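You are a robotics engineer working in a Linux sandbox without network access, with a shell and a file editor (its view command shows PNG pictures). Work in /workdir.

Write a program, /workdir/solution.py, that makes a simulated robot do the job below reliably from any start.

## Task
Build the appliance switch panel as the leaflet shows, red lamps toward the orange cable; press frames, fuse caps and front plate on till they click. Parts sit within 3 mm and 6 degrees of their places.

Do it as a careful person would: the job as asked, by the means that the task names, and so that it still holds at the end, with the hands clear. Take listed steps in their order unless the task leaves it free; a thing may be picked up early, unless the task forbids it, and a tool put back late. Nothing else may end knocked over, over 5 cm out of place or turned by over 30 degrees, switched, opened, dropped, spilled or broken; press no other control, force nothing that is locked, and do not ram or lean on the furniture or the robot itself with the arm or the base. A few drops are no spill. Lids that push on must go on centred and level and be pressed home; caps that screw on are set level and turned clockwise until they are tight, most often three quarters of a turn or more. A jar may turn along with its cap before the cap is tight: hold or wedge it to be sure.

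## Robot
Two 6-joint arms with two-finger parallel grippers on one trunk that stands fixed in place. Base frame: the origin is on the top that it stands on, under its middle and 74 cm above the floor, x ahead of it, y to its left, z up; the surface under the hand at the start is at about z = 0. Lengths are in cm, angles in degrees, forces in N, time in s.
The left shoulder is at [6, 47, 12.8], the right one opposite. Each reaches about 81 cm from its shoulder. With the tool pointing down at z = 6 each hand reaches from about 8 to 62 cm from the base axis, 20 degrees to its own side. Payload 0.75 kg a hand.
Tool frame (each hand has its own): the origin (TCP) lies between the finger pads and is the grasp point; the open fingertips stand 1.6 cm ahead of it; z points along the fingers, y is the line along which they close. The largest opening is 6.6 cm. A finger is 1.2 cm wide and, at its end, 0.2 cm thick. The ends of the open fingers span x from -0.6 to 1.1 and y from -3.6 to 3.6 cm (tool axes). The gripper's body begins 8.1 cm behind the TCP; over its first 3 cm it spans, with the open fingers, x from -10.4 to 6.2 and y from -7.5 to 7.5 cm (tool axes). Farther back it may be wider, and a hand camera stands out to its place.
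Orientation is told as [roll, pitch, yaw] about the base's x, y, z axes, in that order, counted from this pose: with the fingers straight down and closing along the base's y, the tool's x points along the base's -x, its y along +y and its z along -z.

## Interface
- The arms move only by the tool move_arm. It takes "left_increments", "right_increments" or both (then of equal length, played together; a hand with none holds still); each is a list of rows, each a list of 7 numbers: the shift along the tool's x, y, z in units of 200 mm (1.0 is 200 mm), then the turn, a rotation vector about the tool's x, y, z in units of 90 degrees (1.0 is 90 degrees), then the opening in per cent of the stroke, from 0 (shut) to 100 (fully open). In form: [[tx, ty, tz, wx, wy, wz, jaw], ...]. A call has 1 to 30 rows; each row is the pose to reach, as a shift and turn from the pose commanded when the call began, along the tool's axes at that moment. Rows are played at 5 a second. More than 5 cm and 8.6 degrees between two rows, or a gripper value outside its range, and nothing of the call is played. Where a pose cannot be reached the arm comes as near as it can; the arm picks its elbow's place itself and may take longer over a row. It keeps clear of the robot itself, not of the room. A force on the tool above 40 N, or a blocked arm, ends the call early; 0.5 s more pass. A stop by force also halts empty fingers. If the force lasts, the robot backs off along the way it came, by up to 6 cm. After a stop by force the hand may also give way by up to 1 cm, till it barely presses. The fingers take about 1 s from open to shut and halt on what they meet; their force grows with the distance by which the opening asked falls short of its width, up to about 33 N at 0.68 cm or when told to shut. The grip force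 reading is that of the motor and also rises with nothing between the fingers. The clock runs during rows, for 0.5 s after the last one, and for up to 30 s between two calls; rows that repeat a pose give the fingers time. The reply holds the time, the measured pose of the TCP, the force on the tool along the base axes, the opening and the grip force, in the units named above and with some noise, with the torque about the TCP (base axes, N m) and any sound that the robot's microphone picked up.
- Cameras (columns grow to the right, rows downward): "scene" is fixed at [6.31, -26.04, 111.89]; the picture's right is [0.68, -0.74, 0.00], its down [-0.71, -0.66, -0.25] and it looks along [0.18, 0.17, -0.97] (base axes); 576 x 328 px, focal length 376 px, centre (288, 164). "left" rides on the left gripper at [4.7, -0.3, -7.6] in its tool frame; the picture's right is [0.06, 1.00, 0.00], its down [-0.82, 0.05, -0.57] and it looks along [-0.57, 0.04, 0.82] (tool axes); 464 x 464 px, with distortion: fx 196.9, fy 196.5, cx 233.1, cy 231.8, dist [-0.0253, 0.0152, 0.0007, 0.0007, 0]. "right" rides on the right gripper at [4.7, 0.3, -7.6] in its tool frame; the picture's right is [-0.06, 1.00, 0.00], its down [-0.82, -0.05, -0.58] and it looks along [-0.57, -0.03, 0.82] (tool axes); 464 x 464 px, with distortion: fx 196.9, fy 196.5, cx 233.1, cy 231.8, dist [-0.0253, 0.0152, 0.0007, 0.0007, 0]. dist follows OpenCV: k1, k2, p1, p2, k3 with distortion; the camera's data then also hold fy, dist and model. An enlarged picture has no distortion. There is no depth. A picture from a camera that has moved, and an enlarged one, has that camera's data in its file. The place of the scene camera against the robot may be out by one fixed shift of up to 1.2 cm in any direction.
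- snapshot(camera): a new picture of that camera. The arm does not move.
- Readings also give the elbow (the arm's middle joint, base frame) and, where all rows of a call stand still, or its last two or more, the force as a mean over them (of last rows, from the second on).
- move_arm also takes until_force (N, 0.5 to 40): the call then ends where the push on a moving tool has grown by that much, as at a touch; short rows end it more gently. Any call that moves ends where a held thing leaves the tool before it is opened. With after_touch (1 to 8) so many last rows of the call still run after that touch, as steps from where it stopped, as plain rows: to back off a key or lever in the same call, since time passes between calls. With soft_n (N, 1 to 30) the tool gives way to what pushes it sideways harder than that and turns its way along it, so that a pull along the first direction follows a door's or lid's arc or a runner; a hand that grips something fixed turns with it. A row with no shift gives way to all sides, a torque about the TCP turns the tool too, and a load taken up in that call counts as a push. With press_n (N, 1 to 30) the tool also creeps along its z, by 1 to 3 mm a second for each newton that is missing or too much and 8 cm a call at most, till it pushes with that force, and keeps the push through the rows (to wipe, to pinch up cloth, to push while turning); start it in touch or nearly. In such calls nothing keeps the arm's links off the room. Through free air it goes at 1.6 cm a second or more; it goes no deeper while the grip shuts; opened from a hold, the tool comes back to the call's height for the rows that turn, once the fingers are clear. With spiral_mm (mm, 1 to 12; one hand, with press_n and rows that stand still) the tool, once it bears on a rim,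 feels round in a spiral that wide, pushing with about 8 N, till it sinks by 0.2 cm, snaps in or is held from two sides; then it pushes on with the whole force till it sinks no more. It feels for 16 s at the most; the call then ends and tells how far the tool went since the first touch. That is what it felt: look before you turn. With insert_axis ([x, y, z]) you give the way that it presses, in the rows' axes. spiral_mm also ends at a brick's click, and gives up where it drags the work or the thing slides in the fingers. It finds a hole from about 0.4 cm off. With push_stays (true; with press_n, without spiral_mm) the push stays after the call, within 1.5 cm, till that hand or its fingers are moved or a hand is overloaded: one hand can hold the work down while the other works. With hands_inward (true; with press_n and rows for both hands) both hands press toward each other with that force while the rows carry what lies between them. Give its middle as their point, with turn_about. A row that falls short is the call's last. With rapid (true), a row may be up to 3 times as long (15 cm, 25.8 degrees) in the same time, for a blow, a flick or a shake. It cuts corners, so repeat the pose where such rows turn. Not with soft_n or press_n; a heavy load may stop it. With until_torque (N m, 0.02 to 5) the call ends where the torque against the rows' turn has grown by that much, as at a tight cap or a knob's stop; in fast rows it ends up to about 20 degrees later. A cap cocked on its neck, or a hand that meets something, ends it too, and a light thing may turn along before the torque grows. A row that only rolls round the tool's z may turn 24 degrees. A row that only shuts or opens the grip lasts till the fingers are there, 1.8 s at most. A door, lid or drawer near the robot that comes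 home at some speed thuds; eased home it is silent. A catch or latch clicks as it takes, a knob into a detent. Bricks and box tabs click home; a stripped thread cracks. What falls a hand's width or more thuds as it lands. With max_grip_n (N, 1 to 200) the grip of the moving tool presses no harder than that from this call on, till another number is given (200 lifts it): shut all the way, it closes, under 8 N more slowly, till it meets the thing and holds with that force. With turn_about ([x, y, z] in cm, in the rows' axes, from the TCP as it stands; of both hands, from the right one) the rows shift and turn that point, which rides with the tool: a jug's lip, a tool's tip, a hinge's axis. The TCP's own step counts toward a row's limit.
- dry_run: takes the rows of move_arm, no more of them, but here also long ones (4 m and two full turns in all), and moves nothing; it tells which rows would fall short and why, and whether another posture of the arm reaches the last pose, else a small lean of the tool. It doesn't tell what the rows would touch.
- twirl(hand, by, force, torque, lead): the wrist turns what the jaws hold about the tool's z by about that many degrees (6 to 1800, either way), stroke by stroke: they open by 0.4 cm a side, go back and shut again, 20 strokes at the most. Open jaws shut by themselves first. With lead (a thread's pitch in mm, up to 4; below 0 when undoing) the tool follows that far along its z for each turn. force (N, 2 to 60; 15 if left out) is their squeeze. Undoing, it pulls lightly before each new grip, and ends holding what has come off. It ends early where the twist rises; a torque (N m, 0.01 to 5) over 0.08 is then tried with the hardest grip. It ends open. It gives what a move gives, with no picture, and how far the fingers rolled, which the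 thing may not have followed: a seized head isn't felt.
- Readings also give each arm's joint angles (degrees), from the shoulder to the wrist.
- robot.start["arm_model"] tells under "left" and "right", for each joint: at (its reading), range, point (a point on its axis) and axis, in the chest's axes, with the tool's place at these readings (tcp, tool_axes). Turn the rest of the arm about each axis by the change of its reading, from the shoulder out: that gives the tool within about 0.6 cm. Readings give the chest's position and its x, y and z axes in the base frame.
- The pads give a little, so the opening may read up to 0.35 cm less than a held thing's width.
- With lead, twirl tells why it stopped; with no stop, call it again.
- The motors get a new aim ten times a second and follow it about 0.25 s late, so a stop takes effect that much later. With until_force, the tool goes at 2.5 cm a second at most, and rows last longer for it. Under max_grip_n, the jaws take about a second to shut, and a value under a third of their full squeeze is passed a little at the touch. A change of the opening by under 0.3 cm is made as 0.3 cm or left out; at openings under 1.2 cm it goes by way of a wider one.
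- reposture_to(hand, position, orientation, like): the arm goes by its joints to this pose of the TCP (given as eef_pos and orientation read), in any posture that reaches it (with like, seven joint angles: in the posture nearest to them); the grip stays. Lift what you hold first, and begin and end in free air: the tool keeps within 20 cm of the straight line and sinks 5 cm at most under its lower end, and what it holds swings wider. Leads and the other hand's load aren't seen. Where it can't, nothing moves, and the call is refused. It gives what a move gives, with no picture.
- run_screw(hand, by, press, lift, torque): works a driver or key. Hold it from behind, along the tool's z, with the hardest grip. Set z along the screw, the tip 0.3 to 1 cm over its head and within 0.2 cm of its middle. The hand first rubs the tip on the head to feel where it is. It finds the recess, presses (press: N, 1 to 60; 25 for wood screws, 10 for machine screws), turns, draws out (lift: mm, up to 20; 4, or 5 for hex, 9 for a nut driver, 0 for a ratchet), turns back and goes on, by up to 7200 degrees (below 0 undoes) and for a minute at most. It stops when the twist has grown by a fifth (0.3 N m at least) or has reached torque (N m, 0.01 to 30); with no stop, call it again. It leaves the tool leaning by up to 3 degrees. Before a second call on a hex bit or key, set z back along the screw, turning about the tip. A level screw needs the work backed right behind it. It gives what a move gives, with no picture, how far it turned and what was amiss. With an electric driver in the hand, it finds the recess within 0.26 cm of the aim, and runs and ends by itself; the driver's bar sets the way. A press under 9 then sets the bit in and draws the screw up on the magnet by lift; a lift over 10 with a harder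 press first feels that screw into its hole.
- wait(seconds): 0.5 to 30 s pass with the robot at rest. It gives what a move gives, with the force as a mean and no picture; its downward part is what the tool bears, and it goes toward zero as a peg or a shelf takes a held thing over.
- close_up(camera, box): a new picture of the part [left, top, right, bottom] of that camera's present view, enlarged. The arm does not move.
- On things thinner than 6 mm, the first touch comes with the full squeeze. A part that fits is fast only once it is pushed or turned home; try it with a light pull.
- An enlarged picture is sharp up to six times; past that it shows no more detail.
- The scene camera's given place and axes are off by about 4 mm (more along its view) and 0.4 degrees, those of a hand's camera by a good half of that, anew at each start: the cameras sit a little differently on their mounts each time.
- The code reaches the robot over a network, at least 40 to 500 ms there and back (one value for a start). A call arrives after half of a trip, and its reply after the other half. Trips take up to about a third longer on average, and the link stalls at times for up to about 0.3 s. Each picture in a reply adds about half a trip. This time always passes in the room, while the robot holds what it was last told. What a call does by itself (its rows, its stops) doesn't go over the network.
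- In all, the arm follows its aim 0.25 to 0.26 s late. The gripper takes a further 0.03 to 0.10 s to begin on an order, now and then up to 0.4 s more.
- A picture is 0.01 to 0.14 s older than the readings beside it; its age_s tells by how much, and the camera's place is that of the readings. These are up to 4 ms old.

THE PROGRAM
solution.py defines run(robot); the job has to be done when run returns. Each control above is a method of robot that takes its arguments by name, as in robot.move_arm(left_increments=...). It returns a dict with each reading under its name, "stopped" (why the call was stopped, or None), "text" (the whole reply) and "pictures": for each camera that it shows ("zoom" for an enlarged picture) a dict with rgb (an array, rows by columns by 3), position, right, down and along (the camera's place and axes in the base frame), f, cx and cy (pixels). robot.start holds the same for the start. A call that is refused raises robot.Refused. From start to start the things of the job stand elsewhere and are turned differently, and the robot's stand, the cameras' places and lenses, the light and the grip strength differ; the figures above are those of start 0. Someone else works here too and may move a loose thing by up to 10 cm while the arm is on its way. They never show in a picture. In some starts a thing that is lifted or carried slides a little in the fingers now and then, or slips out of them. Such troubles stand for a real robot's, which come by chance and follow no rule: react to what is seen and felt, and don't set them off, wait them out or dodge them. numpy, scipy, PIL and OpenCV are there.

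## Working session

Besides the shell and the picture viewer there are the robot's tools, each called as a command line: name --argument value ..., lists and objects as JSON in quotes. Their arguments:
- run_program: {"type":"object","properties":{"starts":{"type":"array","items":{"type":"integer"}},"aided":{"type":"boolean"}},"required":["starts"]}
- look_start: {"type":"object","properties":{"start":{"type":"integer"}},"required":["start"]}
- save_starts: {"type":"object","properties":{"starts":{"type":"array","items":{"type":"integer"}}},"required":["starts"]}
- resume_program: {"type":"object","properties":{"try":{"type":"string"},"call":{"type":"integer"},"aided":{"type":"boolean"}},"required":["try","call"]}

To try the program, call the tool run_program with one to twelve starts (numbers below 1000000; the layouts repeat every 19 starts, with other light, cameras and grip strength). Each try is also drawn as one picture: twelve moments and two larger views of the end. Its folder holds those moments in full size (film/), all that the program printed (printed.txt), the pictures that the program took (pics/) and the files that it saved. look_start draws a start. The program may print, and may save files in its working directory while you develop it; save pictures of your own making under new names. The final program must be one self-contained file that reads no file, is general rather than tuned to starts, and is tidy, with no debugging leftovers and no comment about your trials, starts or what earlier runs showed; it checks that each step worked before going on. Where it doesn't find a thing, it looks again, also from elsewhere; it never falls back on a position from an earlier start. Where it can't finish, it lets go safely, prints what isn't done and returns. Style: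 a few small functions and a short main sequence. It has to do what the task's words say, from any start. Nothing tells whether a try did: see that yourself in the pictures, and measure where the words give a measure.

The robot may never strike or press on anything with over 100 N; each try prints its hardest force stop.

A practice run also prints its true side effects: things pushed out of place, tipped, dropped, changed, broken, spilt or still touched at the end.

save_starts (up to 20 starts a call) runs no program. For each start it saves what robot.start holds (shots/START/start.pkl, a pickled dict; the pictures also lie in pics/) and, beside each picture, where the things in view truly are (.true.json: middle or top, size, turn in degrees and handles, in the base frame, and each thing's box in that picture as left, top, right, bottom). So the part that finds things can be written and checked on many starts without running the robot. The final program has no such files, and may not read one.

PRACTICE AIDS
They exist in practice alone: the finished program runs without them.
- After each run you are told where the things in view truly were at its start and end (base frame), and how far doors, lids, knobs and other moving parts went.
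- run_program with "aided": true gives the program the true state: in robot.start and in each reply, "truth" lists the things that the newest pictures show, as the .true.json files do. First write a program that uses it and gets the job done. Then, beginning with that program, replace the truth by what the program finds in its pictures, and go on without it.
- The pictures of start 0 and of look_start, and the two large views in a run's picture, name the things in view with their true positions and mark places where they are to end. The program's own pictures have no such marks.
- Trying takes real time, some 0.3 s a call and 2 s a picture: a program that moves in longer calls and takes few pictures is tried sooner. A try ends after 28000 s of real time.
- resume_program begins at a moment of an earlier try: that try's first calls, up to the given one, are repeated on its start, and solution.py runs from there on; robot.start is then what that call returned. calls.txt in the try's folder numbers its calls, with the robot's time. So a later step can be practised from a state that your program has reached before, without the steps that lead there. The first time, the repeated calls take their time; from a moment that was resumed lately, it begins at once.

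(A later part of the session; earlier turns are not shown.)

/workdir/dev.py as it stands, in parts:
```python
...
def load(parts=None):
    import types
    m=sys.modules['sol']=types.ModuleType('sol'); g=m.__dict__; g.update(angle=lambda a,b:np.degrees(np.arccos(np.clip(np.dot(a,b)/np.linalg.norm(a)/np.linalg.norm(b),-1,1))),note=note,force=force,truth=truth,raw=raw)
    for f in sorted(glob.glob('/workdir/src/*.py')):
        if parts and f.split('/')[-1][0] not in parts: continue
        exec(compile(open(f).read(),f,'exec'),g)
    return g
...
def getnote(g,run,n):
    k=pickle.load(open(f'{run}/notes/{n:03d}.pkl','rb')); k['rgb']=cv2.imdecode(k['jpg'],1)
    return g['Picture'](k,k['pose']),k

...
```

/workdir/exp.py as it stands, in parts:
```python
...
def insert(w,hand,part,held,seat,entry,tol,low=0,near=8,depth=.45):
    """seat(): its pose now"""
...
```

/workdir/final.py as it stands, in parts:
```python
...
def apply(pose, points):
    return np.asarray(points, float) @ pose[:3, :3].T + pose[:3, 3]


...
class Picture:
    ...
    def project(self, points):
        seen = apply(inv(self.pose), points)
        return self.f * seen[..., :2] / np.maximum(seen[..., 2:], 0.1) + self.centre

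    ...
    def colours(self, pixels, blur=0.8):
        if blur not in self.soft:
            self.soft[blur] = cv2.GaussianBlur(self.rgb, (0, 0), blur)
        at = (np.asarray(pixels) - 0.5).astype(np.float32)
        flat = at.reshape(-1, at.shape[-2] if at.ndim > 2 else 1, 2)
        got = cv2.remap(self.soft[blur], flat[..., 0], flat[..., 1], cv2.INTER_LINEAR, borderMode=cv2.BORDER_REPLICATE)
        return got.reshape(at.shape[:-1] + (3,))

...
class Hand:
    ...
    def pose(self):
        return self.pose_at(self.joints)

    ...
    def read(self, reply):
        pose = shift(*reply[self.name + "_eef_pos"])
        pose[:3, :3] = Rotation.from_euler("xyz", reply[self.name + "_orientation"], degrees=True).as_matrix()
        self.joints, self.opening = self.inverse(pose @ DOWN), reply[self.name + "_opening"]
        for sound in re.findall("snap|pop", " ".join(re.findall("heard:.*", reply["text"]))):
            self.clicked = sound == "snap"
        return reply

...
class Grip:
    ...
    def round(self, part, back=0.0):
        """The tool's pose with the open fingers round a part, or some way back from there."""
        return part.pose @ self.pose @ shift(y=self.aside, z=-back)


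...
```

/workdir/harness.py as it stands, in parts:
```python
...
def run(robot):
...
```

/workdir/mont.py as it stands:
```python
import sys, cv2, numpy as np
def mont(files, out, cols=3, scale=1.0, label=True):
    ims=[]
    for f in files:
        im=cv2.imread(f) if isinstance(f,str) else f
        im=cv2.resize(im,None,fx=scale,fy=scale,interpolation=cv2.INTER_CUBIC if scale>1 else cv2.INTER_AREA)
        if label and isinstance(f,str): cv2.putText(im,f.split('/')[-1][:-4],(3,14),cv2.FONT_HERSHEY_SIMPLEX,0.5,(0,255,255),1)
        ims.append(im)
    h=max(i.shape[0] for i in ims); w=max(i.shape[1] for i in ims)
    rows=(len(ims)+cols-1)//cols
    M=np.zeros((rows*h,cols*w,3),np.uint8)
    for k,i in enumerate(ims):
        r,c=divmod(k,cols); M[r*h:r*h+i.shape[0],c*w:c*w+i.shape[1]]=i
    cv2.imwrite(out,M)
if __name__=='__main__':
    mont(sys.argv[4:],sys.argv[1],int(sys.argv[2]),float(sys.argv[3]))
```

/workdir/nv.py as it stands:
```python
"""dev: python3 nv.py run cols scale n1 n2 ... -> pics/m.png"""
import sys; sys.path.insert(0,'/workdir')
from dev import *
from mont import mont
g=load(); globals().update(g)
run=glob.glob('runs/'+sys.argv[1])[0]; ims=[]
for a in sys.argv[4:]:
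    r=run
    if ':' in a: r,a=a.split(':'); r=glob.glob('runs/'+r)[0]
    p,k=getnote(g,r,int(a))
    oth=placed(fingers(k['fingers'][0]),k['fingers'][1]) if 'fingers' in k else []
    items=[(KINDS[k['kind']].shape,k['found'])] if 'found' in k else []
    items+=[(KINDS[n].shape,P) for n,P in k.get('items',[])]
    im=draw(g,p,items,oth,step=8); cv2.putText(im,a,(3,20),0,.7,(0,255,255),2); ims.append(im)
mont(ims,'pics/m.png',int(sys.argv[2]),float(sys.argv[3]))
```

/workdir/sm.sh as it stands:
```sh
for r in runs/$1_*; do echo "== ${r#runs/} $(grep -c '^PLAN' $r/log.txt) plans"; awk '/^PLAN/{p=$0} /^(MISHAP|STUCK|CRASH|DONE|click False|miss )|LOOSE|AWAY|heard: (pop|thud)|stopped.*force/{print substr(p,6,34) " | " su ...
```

run_program --starts '[80,81,82,83,84,85,86,87,88,89,90,91]'

```text
start 80: the program ran to its end; ended at 1149 s after 754 calls; force stops 0; side effects: none; picture: runs/043_start80/film.png
truly, at the start (base frame, cm): fridge switch module middle [17.2, 25.3, 2.4], turned -63.0 degrees; fuse module middle [34.3, -9.0, 3.3], turned -86.0 degrees; cartridge fuse middle [23.0, -10.1, 2.5], turned -90.0 degrees; hood switch module middle [15.5, 11.8, 1.2], turned -156.0 degrees; fuse module middle [35.7, -14.8, 3.3], turned -116.0 degrees; cartridge fuse middle [23.0, -17.3, 2.5], turned -90.0 degrees; washer switch module middle [16.3, -6.5, 1.9], turned -62.0 degrees; fuse module middle [32.2, -24.0, 3.3], turned 170.0 degrees; cartridge fuse middle [23.0, -13.7, 2.5], turned -90.0 degrees; hob switch module middle [20.1, 33.7, 3.1], turned -86.0 degrees; fuse module middle [32.5, -34.4, 3.3], turned 145.0 degrees; cartridge fuse middle [23.0, -20.9, 2.5], turned -90.0 degrees; grid frame middle [45.5, 27.0, 2.3], turned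 -90.0 degrees; grid frame middle [36.7, 27.0, 2.3], turned -90.0 degrees; fuse cap middle [27.7, -9.0, 2.1], turned -90.0 degrees; fuse cap middle [27.7, -14.2, 2.1], turned -90.0 degrees
truly, at the end (base frame, cm): fridge switch module middle [36.3, 9.8, 6.9], turned -89.0 degrees; fuse module middle [30.3, 9.6, 7.1], turned -89.0 degrees; hood switch module middle [36.4, 7.2, 6.9], turned -89.0 degrees; fuse module middle [30.4, 7.1, 7.1], turned 91.0 degrees; washer switch module middle [36.4, 4.7, 6.9], turned -89.0 degrees; fuse module middle [30.4, 4.5, 7.1], turned 92.0 degrees; hob switch module middle [36.5, 2.2, 6.9], turned -89.0 degrees; fuse module middle [30.5, 2.0, 7.1], turned 92.0 degrees; grid frame middle [30.4, 5.8, 6.9], turned -89.0 degrees; grid frame middle [36.4, 5.9, 6.9], turned 91.0 degrees; fuse cap middle [30.3, 9.6, 9.6], turned -47.0 degrees; fuse cap middle [30.4, 7.1, 9.6], turned 169.0 degrees; fuse cap middle [30.4, 4.5, 9.6], turned 22.0 degrees; fuse cap middle [30.5, 2.0, 9.6], turned 176.0 degrees; front plate middle [33.4, 5.9, 7.2], turned -89.0 degrees; switch box middle [34.4, 5.9, 4.3], turned -89.0 degrees

start 81: the program ran to its end; ended at 722 s after 438 calls; force stops 0; side effects: none; picture: runs/043_start81/film.png
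truly, at the start (base frame, cm): fridge switch module middle [16.0, 13.1, 1.9], turned -25.0 degrees; fuse module middle [34.3, -9.0, 3.3], turned -86.0 degrees; cartridge fuse middle [23.0, -10.1, 2.5], turned -90.0 degrees; hood switch module middle [15.5, 25.3, 1.9], turned -58.0 degrees; fuse module middle [33.9, -14.6, 3.3], turned -89.0 degrees; cartridge fuse middle [23.0, -17.3, 2.5], turned -90.0 degrees; washer switch module middle [20.8, 16.6, 3.1], turned 178.0 degrees; fuse module middle [34.3, -20.2, 3.3], turned -92.0 degrees; cartridge fuse middle [23.0, -13.7, 2.5], turned -90.0 degrees; hob switch module middle [23.1, 31.4, 3.1], turned -1.0 degrees; fuse module middle [32.1, -29.7, 3.3], turned -2.0 degrees; cartridge fuse middle [23.0, -20.9, 2.5], turned -90.0 degrees; grid frame middle [45.5, 27.0, 2.3], turned -90.0 degrees; grid frame middle [36.7, 27.0, 2.3], turned -90.0 degrees; fuse cap middle [27.0, -7.3, 2.1], turned -127.0 degrees; fuse cap middle [27.7, -14.2, 2.1], turned -90.0 degrees
truly, at the end (base frame, cm): fridge switch module middle [36.7, 10.0, 6.9], turned -90.0 degrees; fuse module middle [30.7, 10.0, 7.1], turned -90.0 degrees; hood switch module middle [36.7, 7.5, 6.9], turned -90.0 degrees; fuse module middle [30.7, 7.5, 7.1], turned 90.0 degrees; cartridge fuse middle [23.0, -17.3, 2.5], turned -90.0 degrees; washer switch module middle [36.8, 4.9, 6.9], turned -90.0 degrees; fuse module middle [30.7, 4.9, 7.1], turned 90.0 degrees; hob switch module middle [36.7, 2.4, 6.9], turned -90.0 degrees; fuse module middle [30.7, 2.4, 7.1], turned -90.0 degrees; cartridge fuse middle [23.0, -20.9, 2.5], turned -90.0 degrees; grid frame middle [30.7, 6.2, 6.9], turned -90.0 degrees; grid frame middle [36.7, 6.2, 6.9], turned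 -90.0 degrees; fuse cap middle [27.0, -7.3, 2.1], turned -127.0 degrees; fuse cap middle [27.7, -14.2, 2.1], turned -90.0 degrees; fuse cap middle [27.7, -19.4, 2.1], turned -90.0 degrees; fuse cap middle [27.7, -24.6, 2.1], turned -90.0 degrees

start 82: the program ran to its end; ended at 1008 s after 699 calls; force stops 0; side effects: none; picture: runs/043_start82/film.png
truly, at the start (base frame, cm): fridge switch module middle [15.0, 14.2, 1.9], turned 4.0 degrees; fuse module middle [34.3, -9.0, 3.3], turned -86.0 degrees; cartridge fuse middle [23.0, -10.1, 2.5], turned -90.0 degrees; hood switch module middle [26.8, 42.8, 3.1], turned -141.0 degrees; fuse module middle [33.9, -14.6, 3.3], turned -89.0 degrees; cartridge fuse middle [23.0, -17.3, 2.5], turned -90.0 degrees; washer switch module middle [17.4, 26.5, 2.4], turned 106.0 degrees; fuse module middle [34.3, -20.2, 3.3], turned -92.0 degrees; cartridge fuse middle [23.0, -13.7, 2.5], turned -90.0 degrees; hob switch module middle [15.7, 7.9, 1.2], turned 150.0 degrees; fuse module middle [33.5, -29.8, 3.3], turned 62.0 degrees; cartridge fuse middle [23.0, -20.9, 2.5], turned -90.0 degrees; grid frame middle [45.5, 27.0, 2.3], turned -90.0 degrees; grid frame middle [36.7, 27.0, 2.3], turned -90.0 degrees; fuse cap middle [27.7, -9.0, 2.1], turned -90.0 degrees; fuse cap middle [27.7, -14.2, 2.1], turned -90.0 degrees
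truly, at the end (base frame, cm): fridge switch module middle [36.7, 9.9, 6.9], turned -91.0 degrees; fuse module middle [30.6, 10.0, 7.1], turned -91.0 degrees; hood switch module middle [36.7, 7.4, 6.9], turned -90.0 degrees; fuse module middle [30.6, 7.4, 7.1], turned 89.0 degrees; washer switch module middle [36.6, 4.9, 6.9], turned -91.0 degrees; fuse module middle [30.6, 4.9, 7.1], turned 89.0 degrees; hob switch module middle [36.6, 2.3, 6.9], turned -91.0 degrees; fuse module middle [30.6, 2.4, 7.1], turned -91.0 degrees; grid frame middle [30.6, 6.1, 6.9], turned 89.0 degrees; grid frame middle [36.6, 6.1, 6.9], turned -91.0 degrees; fuse cap middle [30.6, 10.0, 9.6], turned -134.0 degrees; fuse cap middle [30.6, 7.4, 9.6], turned 13.0 degrees; fuse cap middle [30.6, 4.9, 9.6], turned 24.0 degrees; fuse cap middle [30.6, 2.4, 9.6], turned 43.0 degrees; front plate middle [33.6, 6.1, 7.2], turned -91.0 degrees; switch box middle [34.6, 6.1, 4.3], turned -90.0 degrees

start 83: the program ran to its end; ended at 1018 s after 730 calls; force stops 0; side effects: none; picture: runs/043_start83/film.png
truly, at the start (base frame, cm): fridge switch module middle [13.3, 6.5, 1.9], turned 13.0 degrees; fuse module middle [32.3, -35.7, 3.3], turned -103.0 degrees; cartridge fuse middle [23.0, -15.1, 2.5], turned -90.0 degrees; hood switch module middle [15.3, 20.1, 1.9], turned -98.0 degrees; fuse module middle [35.2, -15.5, 3.3], turned 142.0 degrees; cartridge fuse middle [23.0, -22.3, 2.5], turned -90.0 degrees; washer switch module middle [22.0, 17.9, 3.1], turned -65.0 degrees; fuse module middle [34.3, -25.2, 3.3], turned -92.0 degrees; cartridge fuse middle [23.0, -18.7, 2.5], turned -90.0 degrees; hob switch module middle [21.3, 28.8, 3.1], turned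 -122.0 degrees; fuse module middle [33.9, -30.8, 3.3], turned -95.0 degrees; cartridge fuse middle [23.0, -25.9, 2.5], turned -90.0 degrees; grid frame middle [45.5, 22.0, 2.3], turned -90.0 degrees; grid frame middle [36.7, 22.0, 2.3], turned -90.0 degrees; fuse cap middle [27.7, -14.0, 2.1], turned -90.0 degrees; fuse cap middle [27.7, -19.2, 2.1], turned -90.0 degrees
truly, at the end (base frame, cm): fridge switch module middle [36.8, 5.0, 6.9], turned -91.0 degrees; fuse module middle [30.7, -2.6, 7.1], turned 90.0 degrees; cartridge fuse middle [30.8, 4.9, 8.8], turned 15.0 degrees; hood switch module middle [36.8, 2.4, 6.9], turned -90.0 degrees; fuse module middle [30.8, 5.0, 7.1], turned 89.0 degrees; washer switch module middle [36.7, -0.1, 6.9], turned -90.0 degrees; fuse module middle [30.8, 2.4, 7.1], turned 89.0 degrees; hob switch module middle [36.7, -2.7, 6.9], turned -91.0 degrees; fuse module middle [30.8, -0.1, 7.1], turned 89.0 degrees; grid frame middle [30.8, 1.2, 6.9], turned -91.0 degrees; grid frame middle [36.8, 1.2, 6.9], turned 89.0 degrees; fuse cap middle [30.8, 5.0, 9.6], turned 166.0 degrees; fuse cap middle [30.8, 2.4, 9.6], turned 23.0 degrees; fuse cap middle [30.8, -0.1, 9.6], turned 162.0 degrees; fuse cap middle [30.7, -2.6, 9.6], turned 52.0 degrees; front plate middle [33.8, 1.2, 7.2], turned 90.0 degrees

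start 84: the program ran to its end; ended at 965 s after 683 calls; force stops 0; side effects: none; picture: runs/043_start84/film.png
truly, at the start (base frame, cm): fridge switch module middle [26.6, 30.4, 3.1], turned -80.0 degrees; fuse module middle [33.5, -18.5, 3.3], turned -149.0 degrees; cartridge fuse middle [23.0, -15.1, 2.5], turned -90.0 degrees; hood switch module middle [19.9, 11.5, 3.1], turned -60.0 degrees; fuse module middle [31.2, -36.6, 3.3], turned 115.0 degrees; cartridge fuse middle [23.0, -22.3, 2.5], turned -90.0 degrees; washer switch module middle [16.5, 26.8, 1.2], turned 167.0 degrees; fuse module middle [34.3, -25.2, 3.3], turned -92.0 degrees; cartridge fuse middle [23.0, -18.7, 2.5], turned -90.0 degrees; hob switch module middle [19.7, 1.0, 3.1], turned 58.0 degrees; fuse module middle [33.9, -30.8, 3.3], turned -95.0 degrees; cartridge fuse middle [23.0, -25.9, 2.5], turned -90.0 degrees; grid frame middle [45.5, 22.0, 2.3], turned -90.0 degrees; grid frame middle [36.7, 22.0, 2.3], turned -90.0 degrees; fuse cap middle [27.7, -14.0, 2.1], turned -90.0 degrees; fuse cap middle [27.7, -19.2, 2.1], turned -90.0 degrees
truly, at the end (base frame, cm): fridge switch module middle [36.2, 4.4, 6.9], turned -91.0 degrees; fuse module middle [30.2, 4.4, 7.1], turned 90.0 degrees; cartridge fuse middle [30.2, 4.3, 8.8], turned 8.0 degrees; hood switch module middle [36.2, 1.9, 6.9], turned -90.0 degrees; fuse module middle [30.3, -3.2, 7.1], turned -90.0 degrees; washer switch module middle [36.3, -0.6, 6.9], turned -90.0 degrees; fuse module middle [30.3, 1.9, 7.1], turned -90.0 degrees; cartridge fuse middle [30.2, -0.7, 8.8], turned 27.0 degrees; hob switch module middle [36.3, -3.2, 6.9], turned -90.0 degrees; fuse module middle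 [30.2, -0.7, 7.1], turned -90.0 degrees; grid frame middle [30.3, 0.6, 6.9], turned -90.0 degrees; grid frame middle [36.3, 0.6, 6.9], turned 90.0 degrees; fuse cap middle [30.2, 4.4, 9.6], turned 169.0 degrees; fuse cap middle [30.3, 1.9, 9.6], turned 38.0 degrees; fuse cap middle [30.2, -0.7, 9.6], turned 165.0 degrees; fuse cap middle [30.3, -3.2, 9.6], turned 50.0 degrees

start 85: the program ran to its end; ended at 1255 s after 720 calls; force stops 0; side effects: none; picture: runs/043_start85/film.png
truly, at the start (base frame, cm): fridge switch module middle [17.3, -3.1, 1.9], turned 14.0 degrees; fuse module middle [34.3, -14.0, 3.3], turned -86.0 degrees; cartridge fuse middle [23.0, -15.1, 2.5], turned -90.0 degrees; hood switch module middle [23.7, 18.0, 3.1], turned -81.0 degrees; fuse module middle [33.9, -19.6, 3.3], turned -89.0 degrees; washer switch module middle [13.5, 16.8, 1.9], turned -19.0 degrees; fuse module middle [33.4, -25.6, 3.3], turned 113.0 degrees; cartridge fuse middle [23.0, -18.7, 2.5], turned -90.0 degrees; hob switch module middle [22.2, 22.4, 3.1], turned 93.0 degrees; fuse module middle [31.1, -32.5, 3.3], turned 0.0 degrees; cartridge fuse middle [23.0, -25.9, 2.5], turned -90.0 degrees; grid frame middle [45.5, 22.0, 2.3], turned -90.0 degrees; grid frame middle [36.7, 22.0, 2.3], turned -90.0 degrees; fuse cap middle [27.7, -14.0, 2.1], turned -90.0 degrees; fuse cap middle [27.7, -19.2, 2.1], turned -90.0 degrees; fuse cap middle [27.7, -24.4, 2.1], turned -90.0 degrees
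truly, at the end (base frame, cm): fridge switch module middle [36.2, 4.8, 6.9], turned -90.0 degrees; fuse module middle [30.2, 4.8, 7.1], turned -90.0 degrees; cartridge fuse middle [30.2, 4.8, 8.8], turned 29.0 degrees; hood switch module middle [36.3, 2.3, 6.9], turned -90.0 degrees; fuse module middle [30.2, 2.2, 7.1], turned -90.0 degrees; washer switch module middle [36.3, -0.2, 6.9], turned -90.0 degrees; fuse module middle [30.2, -0.3, 7.1], turned -90.0 degrees; hob switch module middle [36.2, -2.8, 6.9], turned -90.0 degrees; fuse module middle [30.2, -2.9, 7.1], turned 90.0 degrees; grid frame middle [30.3, 1.0, 6.9], turned -90.0 degrees; grid frame middle [36.3, 1.0, 6.9], turned 90.0 degrees; fuse cap middle [30.2, 4.8, 9.6], turned 170.0 degrees; fuse cap middle [30.2, 2.2, 9.6], turned -107.0 degrees; fuse cap middle [30.2, -0.3, 9.6], turned 15.0 degrees; fuse cap middle [30.2, -2.9, 9.6], turned 46.0 degrees; front plate middle [33.3, 1.0, 7.2], turned -90.0 degrees

start 86: the program ran to its end; ended at 1188 s after 767 calls; force stops 0; side effects: none; picture: runs/043_start86/film.png
truly, at the start (base frame, cm): fridge switch module middle [29.2, 33.8, 3.1], turned -165.0 degrees; fuse module middle [42.1, -31.2, 3.3], turned -42.0 degrees; cartridge fuse middle [23.0, -25.1, 2.5], turned -90.0 degrees; hood switch module middle [21.4, 20.2, 3.1], turned 83.0 degrees; fuse module middle [35.1, -30.9, 3.3], turned -99.0 degrees; cartridge fuse middle [23.0, -32.3, 2.5], turned -90.0 degrees; washer switch module middle [14.5, -14.9, 1.9], turned -13.0 degrees; fuse module middle [33.9, -23.4, 3.3], turned -177.0 degrees; cartridge fuse middle [23.0, -28.7, 2.5], turned -90.0 degrees; hob switch module middle [15.7, 30.0,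 1.2], turned 148.0 degrees; fuse module middle [34.5, -38.1, 3.3], turned 9.0 degrees; cartridge fuse middle [23.0, -35.9, 2.5], turned -90.0 degrees; grid frame middle [45.5, 12.0, 2.3], turned -90.0 degrees; grid frame middle [36.7, 12.0, 2.3], turned -90.0 degrees; fuse cap middle [27.7, -24.0, 2.1], turned -90.0 degrees; fuse cap middle [27.7, -29.2, 2.1], turned -90.0 degrees
truly, at the end (base frame, cm): fridge switch module middle [36.0, -4.7, 6.9], turned -89.0 degrees; fuse module middle [30.1, -9.9, 7.1], turned -88.0 degrees; hood switch module middle [36.1, -7.2, 6.9], turned -89.0 degrees; fuse module middle [30.1, -7.4, 7.1], turned -89.0 degrees; washer switch module middle [36.2, -9.8, 6.9], turned -89.0 degrees; fuse module middle [30.0, -4.8, 7.1], turned -89.0 degrees; hob switch module middle [36.1, -12.4, 6.9], turned -89.0 degrees; fuse module middle [30.2, -12.5, 7.1], turned 92.0 degrees; grid frame middle [30.1, -8.7, 6.9], turned -89.0 degrees; grid frame middle [36.1, -8.5, 6.9], turned -89.0 degrees; fuse cap middle [30.0, -4.8, 9.6], turned 16.0 degrees; fuse cap middle [30.1, -7.4, 9.6], turned 99.0 degrees; fuse cap middle [30.1, -9.9, 9.6], turned -110.0 degrees; fuse cap middle [30.2, -12.5, 9.6], turned 14.0 degrees; front plate middle [33.1, -8.6, 7.2], turned 91.0 degrees; switch box middle [34.1, -8.6, 4.3], turned -89.0 degrees

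start 87: the program ran to its end; ended at 1432 s after 753 calls; force stops 0; side effects: none; picture: runs/043_start87/film.png
truly, at the start (base frame, cm): fridge switch module middle [15.7, 0.4, 1.9], turned -18.0 degrees; fuse module middle [34.3, -24.0, 3.3], turned -86.0 degrees; hood switch module middle [26.5, 9.1, 3.1], turned -130.0 degrees; fuse module middle [43.7, -31.4, 3.3], turned -117.0 degrees; washer switch module middle [16.1, 11.9, 1.9], turned 166.0 degrees; fuse module middle [30.5, -49.9, 3.3], turned 69.0 degrees; hob switch module middle [17.6, 27.2, 2.4], turned 84.0 degrees; fuse module middle [34.1, -43.0, 3.3], turned -95.0 degrees; grid frame middle [45.5, 12.0, 2.3], turned -90.0 degrees; grid frame middle [36.7, 12.0, 2.3], turned -90.0 degrees; fuse cap middle [27.7, -24.0, 2.1], turned -90.0 degrees; fuse cap middle [27.7, -29.2, 2.1], turned -90.0 degrees; fuse cap middle [27.7, -34.4, 2.1], turned -90.0 degrees; fuse cap middle [27.7, -39.6, 2.1], turned -90.0 degrees; front plate middle [45.5, -42.5, 3.9], turned -90.0 degrees; switch box middle [34.5, -9.0, 4.3], turned -90.0 degrees
truly, at the end (base frame, cm): fridge switch module middle [36.6, -4.9, 6.9], turned -90.0 degrees; fuse module middle [30.5, -4.9, 7.1], turned -91.0 degrees; hood switch module middle [36.5, -7.5, 6.9], turned -90.0 degrees; fuse module middle [30.5, -7.5, 7.1], turned -90.0 degrees; washer switch module middle [36.6, -10.0, 6.9], turned -90.0 degrees; fuse module middle [30.6, -12.5, 7.1], turned 90.0 degrees; hob switch module middle [36.5, -12.5, 6.9], turned -90.0 degrees; fuse module middle [30.5, -10.0, 7.1], turned -90.0 degrees; grid frame middle [30.5, -8.7, 6.9], turned -90.0 degrees; grid frame middle [36.5, -8.7,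 6.9], turned -90.0 degrees; fuse cap middle [30.5, -4.9, 9.6], turned 128.0 degrees; fuse cap middle [30.5, -7.5, 9.6], turned 136.0 degrees; fuse cap middle [30.5, -10.0, 9.6], turned -109.0 degrees; fuse cap middle [30.6, -12.5, 9.6], turned 32.0 degrees; front plate middle [33.5, -8.7, 7.2], turned -90.0 degrees; switch box middle [34.5, -8.7, 4.3], turned -90.0 degrees

start 88: the program ran to its end; ended at 1195 s after 762 calls; force stops 0; side effects: none; picture: runs/043_start88/film.png
truly, at the start (base frame, cm): fridge switch module middle [22.8, 40.1, 3.1], turned -1.0 degrees; fuse module middle [32.5, -14.2, 3.3], turned 32.0 degrees; cartridge fuse middle [23.0, -15.1, 2.5], turned -90.0 degrees; hood switch module middle [28.0, 40.0, 3.1], turned 11.0 degrees; fuse module middle [33.9, -19.6, 3.3], turned -89.0 degrees; cartridge fuse middle [23.0, -22.3, 2.5], turned -90.0 degrees; washer switch module middle [16.0, 17.0, 2.3], turned -96.0 degrees; fuse module middle [30.3, -38.1, 3.3], turned 21.0 degrees; cartridge fuse middle [23.0, -18.7, 2.5], turned -90.0 degrees; hob switch module middle [17.2, 30.4, 2.4], turned -73.0 degrees; fuse module middle [33.8, -24.3, 3.3], turned -69.0 degrees; cartridge fuse middle [23.0, -25.9, 2.5], turned -90.0 degrees; grid frame middle [45.5, 22.0, 2.3], turned -90.0 degrees; grid frame middle [36.7, 22.0, 2.3], turned -90.0 degrees; fuse cap middle [27.7, -14.0, 2.1], turned -90.0 degrees; fuse cap middle [27.7, -19.2, 2.1], turned -90.0 degrees
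truly, at the end (base frame, cm): fridge switch module middle [36.7, 4.4, 6.9], turned -89.0 degrees; fuse module middle [30.6, 4.3, 7.1], turned -90.0 degrees; cartridge fuse middle [30.6, 4.4, 8.8], turned 19.0 degrees; hood switch module middle [36.7, 1.9, 6.9], turned -89.0 degrees; fuse module middle [30.6, 1.8, 7.1], turned 91.0 degrees; washer switch module middle [36.6, -0.7, 6.9], turned -89.0 degrees; fuse module middle [30.7, -3.3, 7.1], turned 91.0 degrees; hob switch module middle [36.7, -3.2, 6.9], turned -89.0 degrees; fuse module middle [30.7, -0.7, 7.1], turned 91.0 degrees; grid frame middle [30.7, 0.5, 6.9], turned -89.0 degrees; grid frame middle [36.7, 0.6, 6.9], turned 91.0 degrees; fuse cap middle [30.6, 4.3, 9.6], turned 17.0 degrees; fuse cap middle [30.6, 1.8, 9.6], turned 48.0 degrees; fuse cap middle [30.7, -0.7, 9.6], turned 101.0 degrees; fuse cap middle [30.7, -3.3, 9.6], turned 97.0 degrees; front plate middle [33.7, 0.6, 7.2], turned -89.0 degrees

start 89: the program ran to its end; ended at 1239 s after 717 calls; force stops 0; side effects: none; picture: runs/043_start89/film.png
truly, at the start (base frame, cm): fridge switch module middle [20.0, 32.7, 3.1], turned -72.0 degrees; fuse module middle [34.3, -14.0, 3.3], turned -86.0 degrees; cartridge fuse middle [23.0, -15.1, 2.5], turned -90.0 degrees; hood switch module middle [23.7, 24.7, 3.1], turned -94.0 degrees; fuse module middle [33.9, -19.6, 3.3], turned -89.0 degrees; cartridge fuse middle [23.0, -22.3, 2.5], turned -90.0 degrees; washer switch module middle [13.1, -3.6, 1.9], turned -15.0 degrees; fuse module middle [34.3, -25.2, 3.3], turned -92.0 degrees; cartridge fuse middle [23.0, -18.7, 2.5], turned -90.0 degrees; hob switch module middle [16.8, 17.9, 2.3],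 turned -100.0 degrees; fuse module middle [31.8, -34.5, 3.3], turned -160.0 degrees; cartridge fuse middle [23.0, -25.9, 2.5], turned -90.0 degrees; grid frame middle [45.5, 22.0, 2.3], turned -90.0 degrees; grid frame middle [36.7, 22.0, 2.3], turned -90.0 degrees; fuse cap middle [27.7, -14.0, 2.1], turned -90.0 degrees; fuse cap middle [27.7, -19.2, 2.1], turned -90.0 degrees
truly, at the end (base frame, cm): fridge switch module middle [36.5, 4.9, 6.9], turned -90.0 degrees; fuse module middle [30.5, 4.9, 7.1], turned 90.0 degrees; hood switch module middle [36.5, 2.3, 6.9], turned -90.0 degrees; fuse module middle [30.4, 2.3, 7.1], turned 90.0 degrees; washer switch module middle [36.5, -0.2, 6.9], turned -90.0 degrees; fuse module middle [30.5, -0.3, 7.1], turned 90.0 degrees; hob switch module middle [36.5, -2.7, 6.9], turned -90.0 degrees; fuse module middle [30.5, -2.8, 7.1], turned -89.0 degrees; grid frame middle [30.5, 1.0, 6.9], turned -90.0 degrees; grid frame middle [36.5, 1.0, 6.9], turned 90.0 degrees; fuse cap middle [30.5, 4.9, 9.6], turned 167.0 degrees; fuse cap middle [30.4, 2.3, 9.6], turned 26.0 degrees; fuse cap middle [30.5, -0.3, 9.6], turned 56.0 degrees; fuse cap middle [30.5, -2.8, 9.6], turned 44.0 degrees; front plate middle [33.5, 1.0, 7.2], turned 90.0 degrees

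start 90: the program ran to its end; ended at 1196 s after 840 calls; force stops 0; side effects: none; picture: runs/043_start90/film.png
truly, at the start (base frame, cm): fridge switch module middle [16.0, 22.9, 1.9], turned 111.0 degrees; fuse module middle [34.3, -14.0, 3.3], turned -86.0 degrees; cartridge fuse middle [23.0, -15.1, 2.5], turned -90.0 degrees; hood switch module middle [23.2, 33.0, 3.1], turned -159.0 degrees; fuse module middle [33.9, -19.6, 3.3], turned -89.0 degrees; cartridge fuse middle [23.0, -22.3, 2.5], turned -90.0 degrees; washer switch module middle [28.3, 24.5, 3.1], turned 154.0 degrees; fuse module middle [34.3, -25.2, 3.3], turned -92.0 degrees; cartridge fuse middle [23.0, -18.7, 2.5], turned -90.0 degrees; hob switch module middle [16.2, 7.8, 1.9], turned 101.0 degrees; fuse module middle [49.0, -22.1, 3.3], turned -82.0 degrees; cartridge fuse middle [23.0, -25.9, 2.5], turned -90.0 degrees; grid frame middle [45.5, 22.0, 2.3], turned -90.0 degrees; grid frame middle [36.7, 22.0, 2.3], turned -90.0 degrees; fuse cap middle [26.2, -12.2, 2.1], turned 2.0 degrees; fuse cap middle [27.7, -19.2, 2.1], turned -90.0 degrees
truly, at the end (base frame, cm): fridge switch module middle [36.7, 5.6, 6.9], turned -92.0 degrees; fuse module middle [30.6, 5.8, 7.1], turned -91.0 degrees; hood switch module middle [36.6, 3.1, 6.9], turned -92.0 degrees; fuse module middle [30.6, 3.2, 7.1], turned 89.0 degrees; washer switch module middle [36.5, 0.6, 6.9], turned -92.0 degrees; fuse module middle [30.5, 0.7, 7.1], turned -91.0 degrees; hob switch module middle [36.4, -2.1, 6.9], turned -92.0 degrees; fuse module middle [30.5, -1.8, 7.1], turned -91.0 degrees; grid frame middle [30.6, 2.0, 6.9], turned -91.0 degrees; grid frame middle [36.6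, 1.8, 6.9], turned 88.0 degrees; fuse cap middle [30.6, 5.8, 9.6], turned 107.0 degrees; fuse cap middle [30.6, 3.2, 9.6], turned 30.0 degrees; front plate middle [33.6, 1.9, 7.2], turned 88.0 degrees

start 91: the program ran to its end; ended at 1222 s after 809 calls; force stops 0; side effects: none; picture: runs/043_start91/film.png
truly, at the start (base frame, cm): fridge switch module middle [16.7, 3.8, 1.9], turned 12.0 degrees; fuse module middle [30.5, -31.3, 3.3], turned 37.0 degrees; cartridge fuse middle [23.0, -10.1, 2.5], turned -90.0 degrees; hood switch module middle [26.4, 22.2, 3.1], turned 88.0 degrees; fuse module middle [35.2, -11.8, 3.3], turned 88.0 degrees; cartridge fuse middle [23.0, -17.3, 2.5], turned -90.0 degrees; washer switch module middle [15.8, 31.5, 1.9], turned -116.0 degrees; fuse module middle [34.3, -20.2, 3.3], turned -92.0 degrees; cartridge fuse middle [23.0, -13.7, 2.5], turned -90.0 degrees; hob switch module middle [16.4, 22.6, 1.9], turned 157.0 degrees; fuse module middle [33.9, -25.8, 3.3], turned -95.0 degrees; cartridge fuse middle [23.0, -20.9, 2.5], turned -90.0 degrees; grid frame middle [45.5, 27.0, 2.3], turned -90.0 degrees; grid frame middle [36.7, 27.0, 2.3], turned -90.0 degrees; fuse cap middle [27.7, -9.0, 2.1], turned -90.0 degrees; fuse cap middle [27.7, -14.2, 2.1], turned -90.0 degrees
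truly, at the end (base frame, cm): fridge switch module middle [36.4, 10.0, 6.9], turned -89.0 degrees; fuse module middle [30.4, 2.2, 7.1], turned -89.0 degrees; cartridge fuse middle [30.4, 9.9, 8.8], turned -133.0 degrees; hood switch module middle [36.4, 7.5, 6.9], turned -89.0 degrees; fuse module middle [30.4, 9.9, 7.1], turned 91.0 degrees; washer switch module middle [36.4, 5.0, 6.9], turned -89.0 degrees; fuse module middle [30.4, 7.3, 7.1], turned 91.0 degrees; hob switch module middle [36.4, 2.4, 6.9], turned -89.0 degrees; fuse module middle [30.4, 4.8, 7.1], turned 91.0 degrees; grid frame middle [30.4, 6.1, 6.9], turned -89.0 degrees; grid frame middle [36.4, 6.2, 6.9], turned -89.0 degrees; fuse cap middle [30.4, 9.9, 9.6], turned -133.0 degrees; fuse cap middle [30.4, 7.3, 9.6], turned 169.0 degrees; fuse cap middle [30.4, 4.8, 9.6], turned 24.0 degrees; fuse cap middle [30.4, 2.2, 9.6], turned 37.0 degrees; front plate middle [33.4, 6.1, 7.2], turned -90.0 degrees
```

```bash
cd /workdir; sh sm.sh 043 | grep -v -e AWAY | cut -c1-190; awk '/^PLAN brown/{p=1} p' runs/043_start81/log.txt | cut -c1-200 | head -60
```

```text
== 043_start80 25 plans
green switch at x 3, y 1.27 in the | held 0.24 [ 0. 0. 0.04 -0.06 0.02 -0.06] 0.45 [ -0.96 -0.03 0.4 -0.15 -32.16 0.19] LOOSE #61
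green switch at x 3, y 1.27 in the | MISHAP it is not where it was seen
cap at x -3, y -1.27 in the box [ | MISHAP it is not where it was seen
plate at x 0, y 0 in the box [ 45. | DONE
== 043_start81 15 plans
green switch at x 3, y 1.27 in the | MISHAP it is not where it was seen
red fuse at x -3, y 1.27 in the bo | STUCK red fuse at x -3, y 1.27 in the box no part for it could be found and reached
== 043_start82 20 plans
plate at x 0, y 0 in the box [ 45. | DONE
== 043_start83 20 plans
brown fuse at x -3, y -1.27 in the | held 0.31 [ 0.02 -0. 0.14 -0.14 7.37 -0.04] 0.63 [ 0.05 0.01 0.19 0.06 13.29 -0. ] LOOSE #163
brown fuse at x -3, y -1.27 in the | held 0.32 [ 0.02 -0.02 0.15 0.15 7.62 0.04] 0.59 [ 0.06 -0.02 0.22 -0.03 13.23 -0.01] LOOSE #166
plate at x 0, y 0 in the box [ 45. | DONE
== 043_start84 21 plans
plate at x 0, y 0 in the box [ 46. | DONE
== 043_start85 21 plans
fuse module at x -3, y 1.27 in the | MISHAP it is not where it was seen
plate at x 0, y 0 in the box [ 46. | DONE
== 043_start86 22 plans
green switch at x 3, y 1.27 in the | MISHAP it does not go in
green switch at x 3, y 1.27 in the | held 0.2 [ 0. -0.04 -0.24 -0.04 0.01 0.04] 0.41 [ -1.06 0.07 0.37 0.06 -45.56 0.09] LOOSE #92
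green switch at x 3, y 1.27 in the | held 0.24 [ 0. -0.05 0.81 0.13 -0. -0.12] 0.51 [ 0.43 -0.06 -0.98 -0.06 46.8 0.09] LOOSE #93
plate at x 0, y 0 in the box [ 45. | DONE
== 043_start87 25 plans
plate at x 0, y 0 in the box [ 44. | MISHAP it slipped out of the fingers
plate at x 0, y 0 in the box [ 44. | MISHAP it has moved
plate at x 0, y 0 in the box [ 44. | MISHAP the fingers did not close on it
plate at x 0, y 0 in the box [ 44. | DONE
== 043_start88 23 plans
fuse module at x -3, y -3.81 in th | MISHAP it is not where it was seen
plate at x 0, y 0 in the box [ 46. | DONE
== 043_start89 22 plans
fuse module at x -3, y -3.81 in th | MISHAP it is not where it was seen
plate at x 0, y 0 in the box [ 45. | DONE
== 043_start90 22 plans
green switch at x 3, y 1.27 in the | MISHAP it is not where it was seen
fuse module at x -3, y 3.81 in the | held 0.28 [-0. 0.01 -0.91 -0.01 -0.05 0.2 ] 0.53 [-0.02 -0.03 -0.31 -0.26 22.02 -0.03] LOOSE #96
fuse module at x -3, y 3.81 in the | held 0.21 [-0. -0.05 -0.39 -0.03 0.01 0.28] 0.46 [ 0.25 -0.07 -0.48 0.16 -24.76 -0.91] LOOSE #100
fuse module at x -3, y 3.81 in the | MISHAP it does not go in
cap at x -3, y -1.27 in the box [ | held 0.34 [ 0. 0.03 -0.01 -0.14 0. 0.03] 0.67 [ 0. -0. 0.1 -0.03 9.2 0.01] LOOSE #214
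plate at x 0, y 0 in the box [ 45. | DONE
== 043_start91 21 plans
brown fuse at x -3, y 3.81 in the | held 0.39 [-0. -0.01 0.12 -0.11 7.08 -0.01] 0.61 [ 0.05 -0.02 0.18 -0.23 14.77 -0.04] LOOSE #146
plate at x 0, y 0 in the box [ 45. | DONE
PLAN brown fuse at x -3, y 3.81 in the box [ 22.46 -10.19   2.98] left -12 0.6 0.0 1.67 True [-3.    3.81  0.9 ]
recognise racked fuse [22.26 -9.94  2.91] 3 0 0.66 0.66 #127
colour 0.0
recognise racked fuse [22.25 -9.98  2.85] 4 12 0.67 0.67 #128
shut 0.49 [ 0.   -0.04  0.09]
held 0.31 [-0.01  0.04 -0.    0.01  0.03 -0.01] 0.31 [-0.01  0.04 -0.    0.01  0.03 -0.01]  #129
held 0.66 [-0.   -0.01 -0.11 -0.13 -3.15  0.02] 0.66 [-0.   -0.01 -0.11 -0.13 -3.15  0.02]  #130
held 0.62 [-0.   -0.01 -0.01 -0.06  0.23 -0.01] 0.62 [-0.   -0.01 -0.01 -0.06  0.23 -0.01]  #131
panel [np.float64(0.56), np.float64(0.55)] 1583 [ 0.08  0.04 -0.02 -0.06  0.13  0.23] #132
over [ 0.01 -0.05  2.    0.12  0.19 -0.31] [-0.8  0.5  2.1]
peck [-0.09  0.06  0.95] [ 0.5 -0.6  2.4]
down [0.05 0.02 0.24] [ 3.4 -4.6  0. ]
held 0.3 [  0.02  -0.    -0.18  -0.09 -13.07  -0.01] 0.3 [  0.02  -0.    -0.18  -0.09 -13.07  -0.01]  #133
seen [  0.03  -0.35   0.46 -12.9   -0.15  -0.24]
held 0.62 [ 0.02 -0.01  0.17  0.01 13.09 -0.02] 0.62 [ 0.02 -0.01  0.17  0.01 13.09 -0.02]  #134
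panel [np.float64(0.61), np.float64(0.61)] 1676 [-0.02  0.06 -0.01  0.06 -0.04 -0.06] #135
over [-0.05 -0.    1.99 -0.54  0.33  0.02] [ 5.1 -3.7 -0.4]
peck [-0.01 -0.06  1.06] [-0.4  1.   1.1]
down [-0.04 -0.17  0.33] [ 4.7 -4.2  0.5]
held 0.27 [-0.04  0.   -0.3   0.1   1.07 -0.01] 0.27 [-0.04  0.   -0.3   0.1   1.07 -0.01]  #136
seen [ 0.05 -0.18  0.63  0.99 -0.07 -0.1 ]
panel [np.float64(0.62), np.float64(0.61)] 1835 [ 0.01 -0.01  0.01 -0.02 -0.11  0.08] #137
seated fuse 0.64 [ 0.   -0.08 -0.01 -0.01 -0.    0.11] 0.65 [-0.03 -0.14 -0.06 -0.86  0.81  2.65]  #138
   truth [30.02 10.11  8.67] []
saved s11 at call 424 t 683.8 cpu 73
PLAN red fuse at x -3, y 1.27 in the box [ 22.46 -13.81   2.98] right -18 0.6 0.0 2.2 True [-3.    1.27  0.9 ]
recognise racked fuse [ 22.44 -13.69   3.  ] 2 9 0.68 0.68 #139
colour 0.0
PLAN red fuse at x -3, y 1.27 in the box [ 22.46 -17.41   2.99] right -18 0.6 0.0 2.21 True [-3.    1.27  0.9 ]
recognise racked fuse [ 22.48 -17.33   2.99] 2 9 0.69 0.69 #140
colour 0.23
PLAN red fuse at x -3, y 1.27 in the box [ 22.74 -21.04   3.  ] right -18 0.6 0.0 2.2 True [-3.    1.27  0.9 ]
recognise racked fuse [ 22.54 -20.95   3.03] 2 -6 0.69 0.69 #141
colour 0.31
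STUCK red fuse at x -3, y 1.27 in the box no part for it could be found and reached
```

```bash
cd /workdir && for r in runs/03[0-5]_* runs/043_*; do [ -f $r/log.txt ] && echo "${r#runs/} $(grep '^colour' $r/log.txt | awk '{printf "%s ", $2}')"; done | grep " [0-9]"; grep "^white" runs/043_start81/log.txt | tail -7; python3 nv.py 043_start81 4 0.7 127 139 140 141
```

```text
030_start46 0.04 0.05 0.74 0.15 0.94 
030_start49 0.07 0.11 0.94 0.13 0.99 
030_start50 0.1 0.1 0.98 0.19 0.95 
030_start51 0.1 0.08 1.0 0.22 1.0 
030_start52 0.11 0.15 0.99 0.09 0.99 
030_start53 0.0 0.0 0.91 0.08 0.79 
030_start54 0.04 0.03 0.94 0.08 0.62 
030_start55 0.01 0.08 0.94 0.16 0.97 
030_start56 0.16 0.24 0.93 0.21 1.0 
030_start57 0.06 0.09 0.93 0.16 0.98 
030_start58 0.0 0.09 0.98 0.07 0.99 
033_start48 0.08 0.13 0.95 0.18 0.99 
033_start51 0.1 0.15 0.98 0.17 0.99 
033_start58 0.0 0.1 0.97 0.06 0.96 
033_start59 0.02 0.05 0.95 0.06 0.96 
033_start60 0.05 0.04 0.87 0.06 0.87 
033_start61 0.0 0.0 0.74 0.0 0.88 
033_start62 0.02 0.05 1.0 0.11 1.0 
033_start63 0.0 0.0 0.56 0.0 0.67 
033_start64 0.11 0.03 1.0 0.07 1.0 
033_start65 0.0 0.06 0.97 0.14 0.97 
033_start66 0.0 0.02 0.96 0.0 0.71 
033_start67 0.13 0.13 0.96 0.2 0.98 
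035_start74 0.19 0.23 0.97 0.3 1.0 
043_start80 0.0 0.0 0.85 0.0 0.98 
043_start81 0.0 0.0 0.23 0.31 
043_start82 0.05 0.0 0.98 0.0 1.0 
043_start83 0.05 0.05 0.98 0.1 0.97 
043_start84 0.0 0.0 0.5 0.05 0.98 
043_start85 0.05 0.0 0.96 0.07 0.96 
043_start86 0.17 0.12 0.94 0.22 0.98 
043_start87 0.07 0.09 0.89 0.05 0.98 
043_start88 0.05 0.05 0.98 0.09 0.98 
043_start89 0.05 0.09 0.99 0.09 0.98 
043_start90 0.0 0.08 0.99 0.18 0.99 
043_start91 0.0 0.0 0.4 0.0 0.61 
white [1. 1. 1.] [0.69 0.69 0.69]
white [1. 1. 1.] [0.72 0.72 0.72]
white [1.01 0.99 1.  ] [0.73 0.72 0.73]
white [1.01 0.99 1.  ] [0.67 0.67 0.67]
white [1.01 0.99 1.  ] [0.77 0.77 0.77]
white [1.01 0.99 1.  ] [0.73 0.73 0.73]
white [1.01 0.99 1.  ] [0.76 0.76 0.76]
```

View /workdir/pics/m.png

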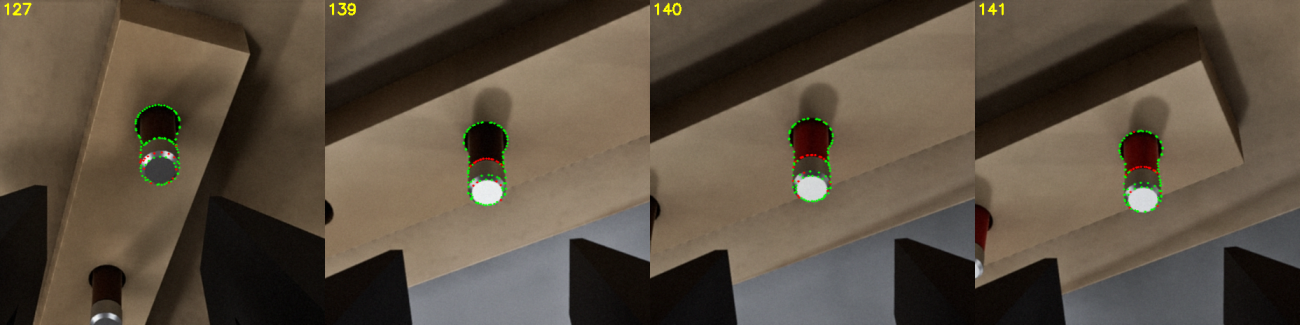

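```bash
cd /workdir && cat > /tmp/col.py <<'E'
import sys; sys.path.insert(0,'/workdir')
from dev import *
g=load(); globals().update({k:v for k,v in g.items() if k[0]!='_'})
import re
rows=[]
for f in sorted(glob.glob('runs/02[6-9]_*/log.txt')+glob.glob('runs/03[0-5]_*/log.txt')+glob.glob('runs/043_*/log.txt')):
    L=open(f).read().split('\n'); run=f[:-8]; got=[]
    for i,l in enumerate(L):
        if l.startswith('colour') and L[i-1].startswith('recognise racked'):
            pic,k=getnote(g,run,int(L[i-1].split('#')[1])); pose=k['found']
            mid=apply(pose,(0,0,1.8)); toward=pic.pose[:3,3]-mid
            side=toward-pose[:3,2]*(toward@pose[:3,2]); side/=norm(side)
            pts=np.array([apply(pose,(0,0,z))+0.3*side for z in np.linspace(1.4,1.85,7)])
            c=np.median(pic.colours(pic.project(pts),2.0),0)
            ring=np.array([apply(pose,(0.65*np.cos(a),0.65*np.sin(a),1.2)) for a in np.arange(16)*np.pi/8])
            wood=np.median(pic.colours(pic.project(ring),2.0),0)
            got.append((pose[1,3],c,wood,float(l.split()[1]),g['angle'](toward,pose[:3,2]),L[i-1].split('#')[1]))
    if got:
        y0=max(x[0] for x in got)
        for y,c,wood,v,a,n in got: rows.append((run[5:],n,y0-y>5.4,c,wood,v,a))
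pickle.dump(rows,open('/tmp/col.pkl','wb'))
for red in (False,True):
    R=[r for r in rows if r[2]==red]; C=np.array([r[3] for r in R]); W=np.array([r[4] for r in R])
    print('red' if red else 'brown',len(R))
    for name,v in (('R',C[:,0]),('G',C[:,1]),('B',C[:,2]),('R-G',C[:,0]-C[:,1]),('log(R/G)',np.log((C[:,0]+.03)/(C[:,1]+.03))),('log(R/G).01',np.log((C[:,0]+.01)/(C[:,1]+.01))),('(R-G)/woodR',(C[:,0]-C[:,1])/W[:,0]),('woodR',W[:,0]),('view',np.array([r[6] for r in R]))):
        s=np.sort(v); print('  ',name,s[:4],np.round(np.median(s),2),s[-4:])
E
python3 /tmp/col.py
```

```text
brown 179
   R [0.04 0.04 0.05 0.05] 0.15 [0.22 0.23 0.24 0.24]
   G [0.01 0.02 0.02 0.02] 0.08 [0.13 0.13 0.13 0.14]
   B [0.01 0.01 0.01 0.01] 0.03 [0.07 0.07 0.07 0.08]
   R-G [0.02 0.02 0.03 0.03] 0.08 [0.1  0.1  0.1  0.11]
   log(R/G) [0.4  0.44 0.44 0.44] 0.53 [0.68 0.68 0.69 0.69]
   log(R/G).01 [0.49 0.49 0.5  0.5 ] 0.64 [0.9  0.9  0.91 0.92]
   (R-G)/woodR [0.05 0.05 0.06 0.06] 0.14 [0.18 0.18 0.18 0.19]
   woodR [0.32 0.34 0.35 0.36] 0.55 [0.65 0.67 0.84 0.88]
   view [16.23 16.26 16.82 17.1 ] 30.13 [38.04 38.35 39.07 39.31]
red 121
   R [0.18 0.19 0.2  0.21] 0.5 [0.68 0.72 0.72 0.75]
   G [0.01 0.01 0.01 0.01] 0.08 [0.15 0.15 0.15 0.15]
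   B [0.01 0.01 0.01 0.01] 0.05 [0.11 0.11 0.12 0.12]
   R-G [0.17 0.18 0.19 0.19] 0.42 [0.55 0.57 0.57 0.59]
   log(R/G) [1.27 1.32 1.33 1.33] 1.52 [1.76 1.77 1.78 1.79]
   log(R/G).01 [1.38 1.46 1.46 1.46] 1.71 [2.23 2.27 2.3  2.33]
   (R-G)/woodR [0.36 0.36 0.36 0.36] 0.7 [0.85 0.87 0.88 0.92]
   woodR [0.46 0.49 0.49 0.49] 0.6 [0.7  0.72 0.83 0.85]
   view [16.54 17.36 17.39 17.43] 25.41 [38.16 38.49 38.97 39.01]
```

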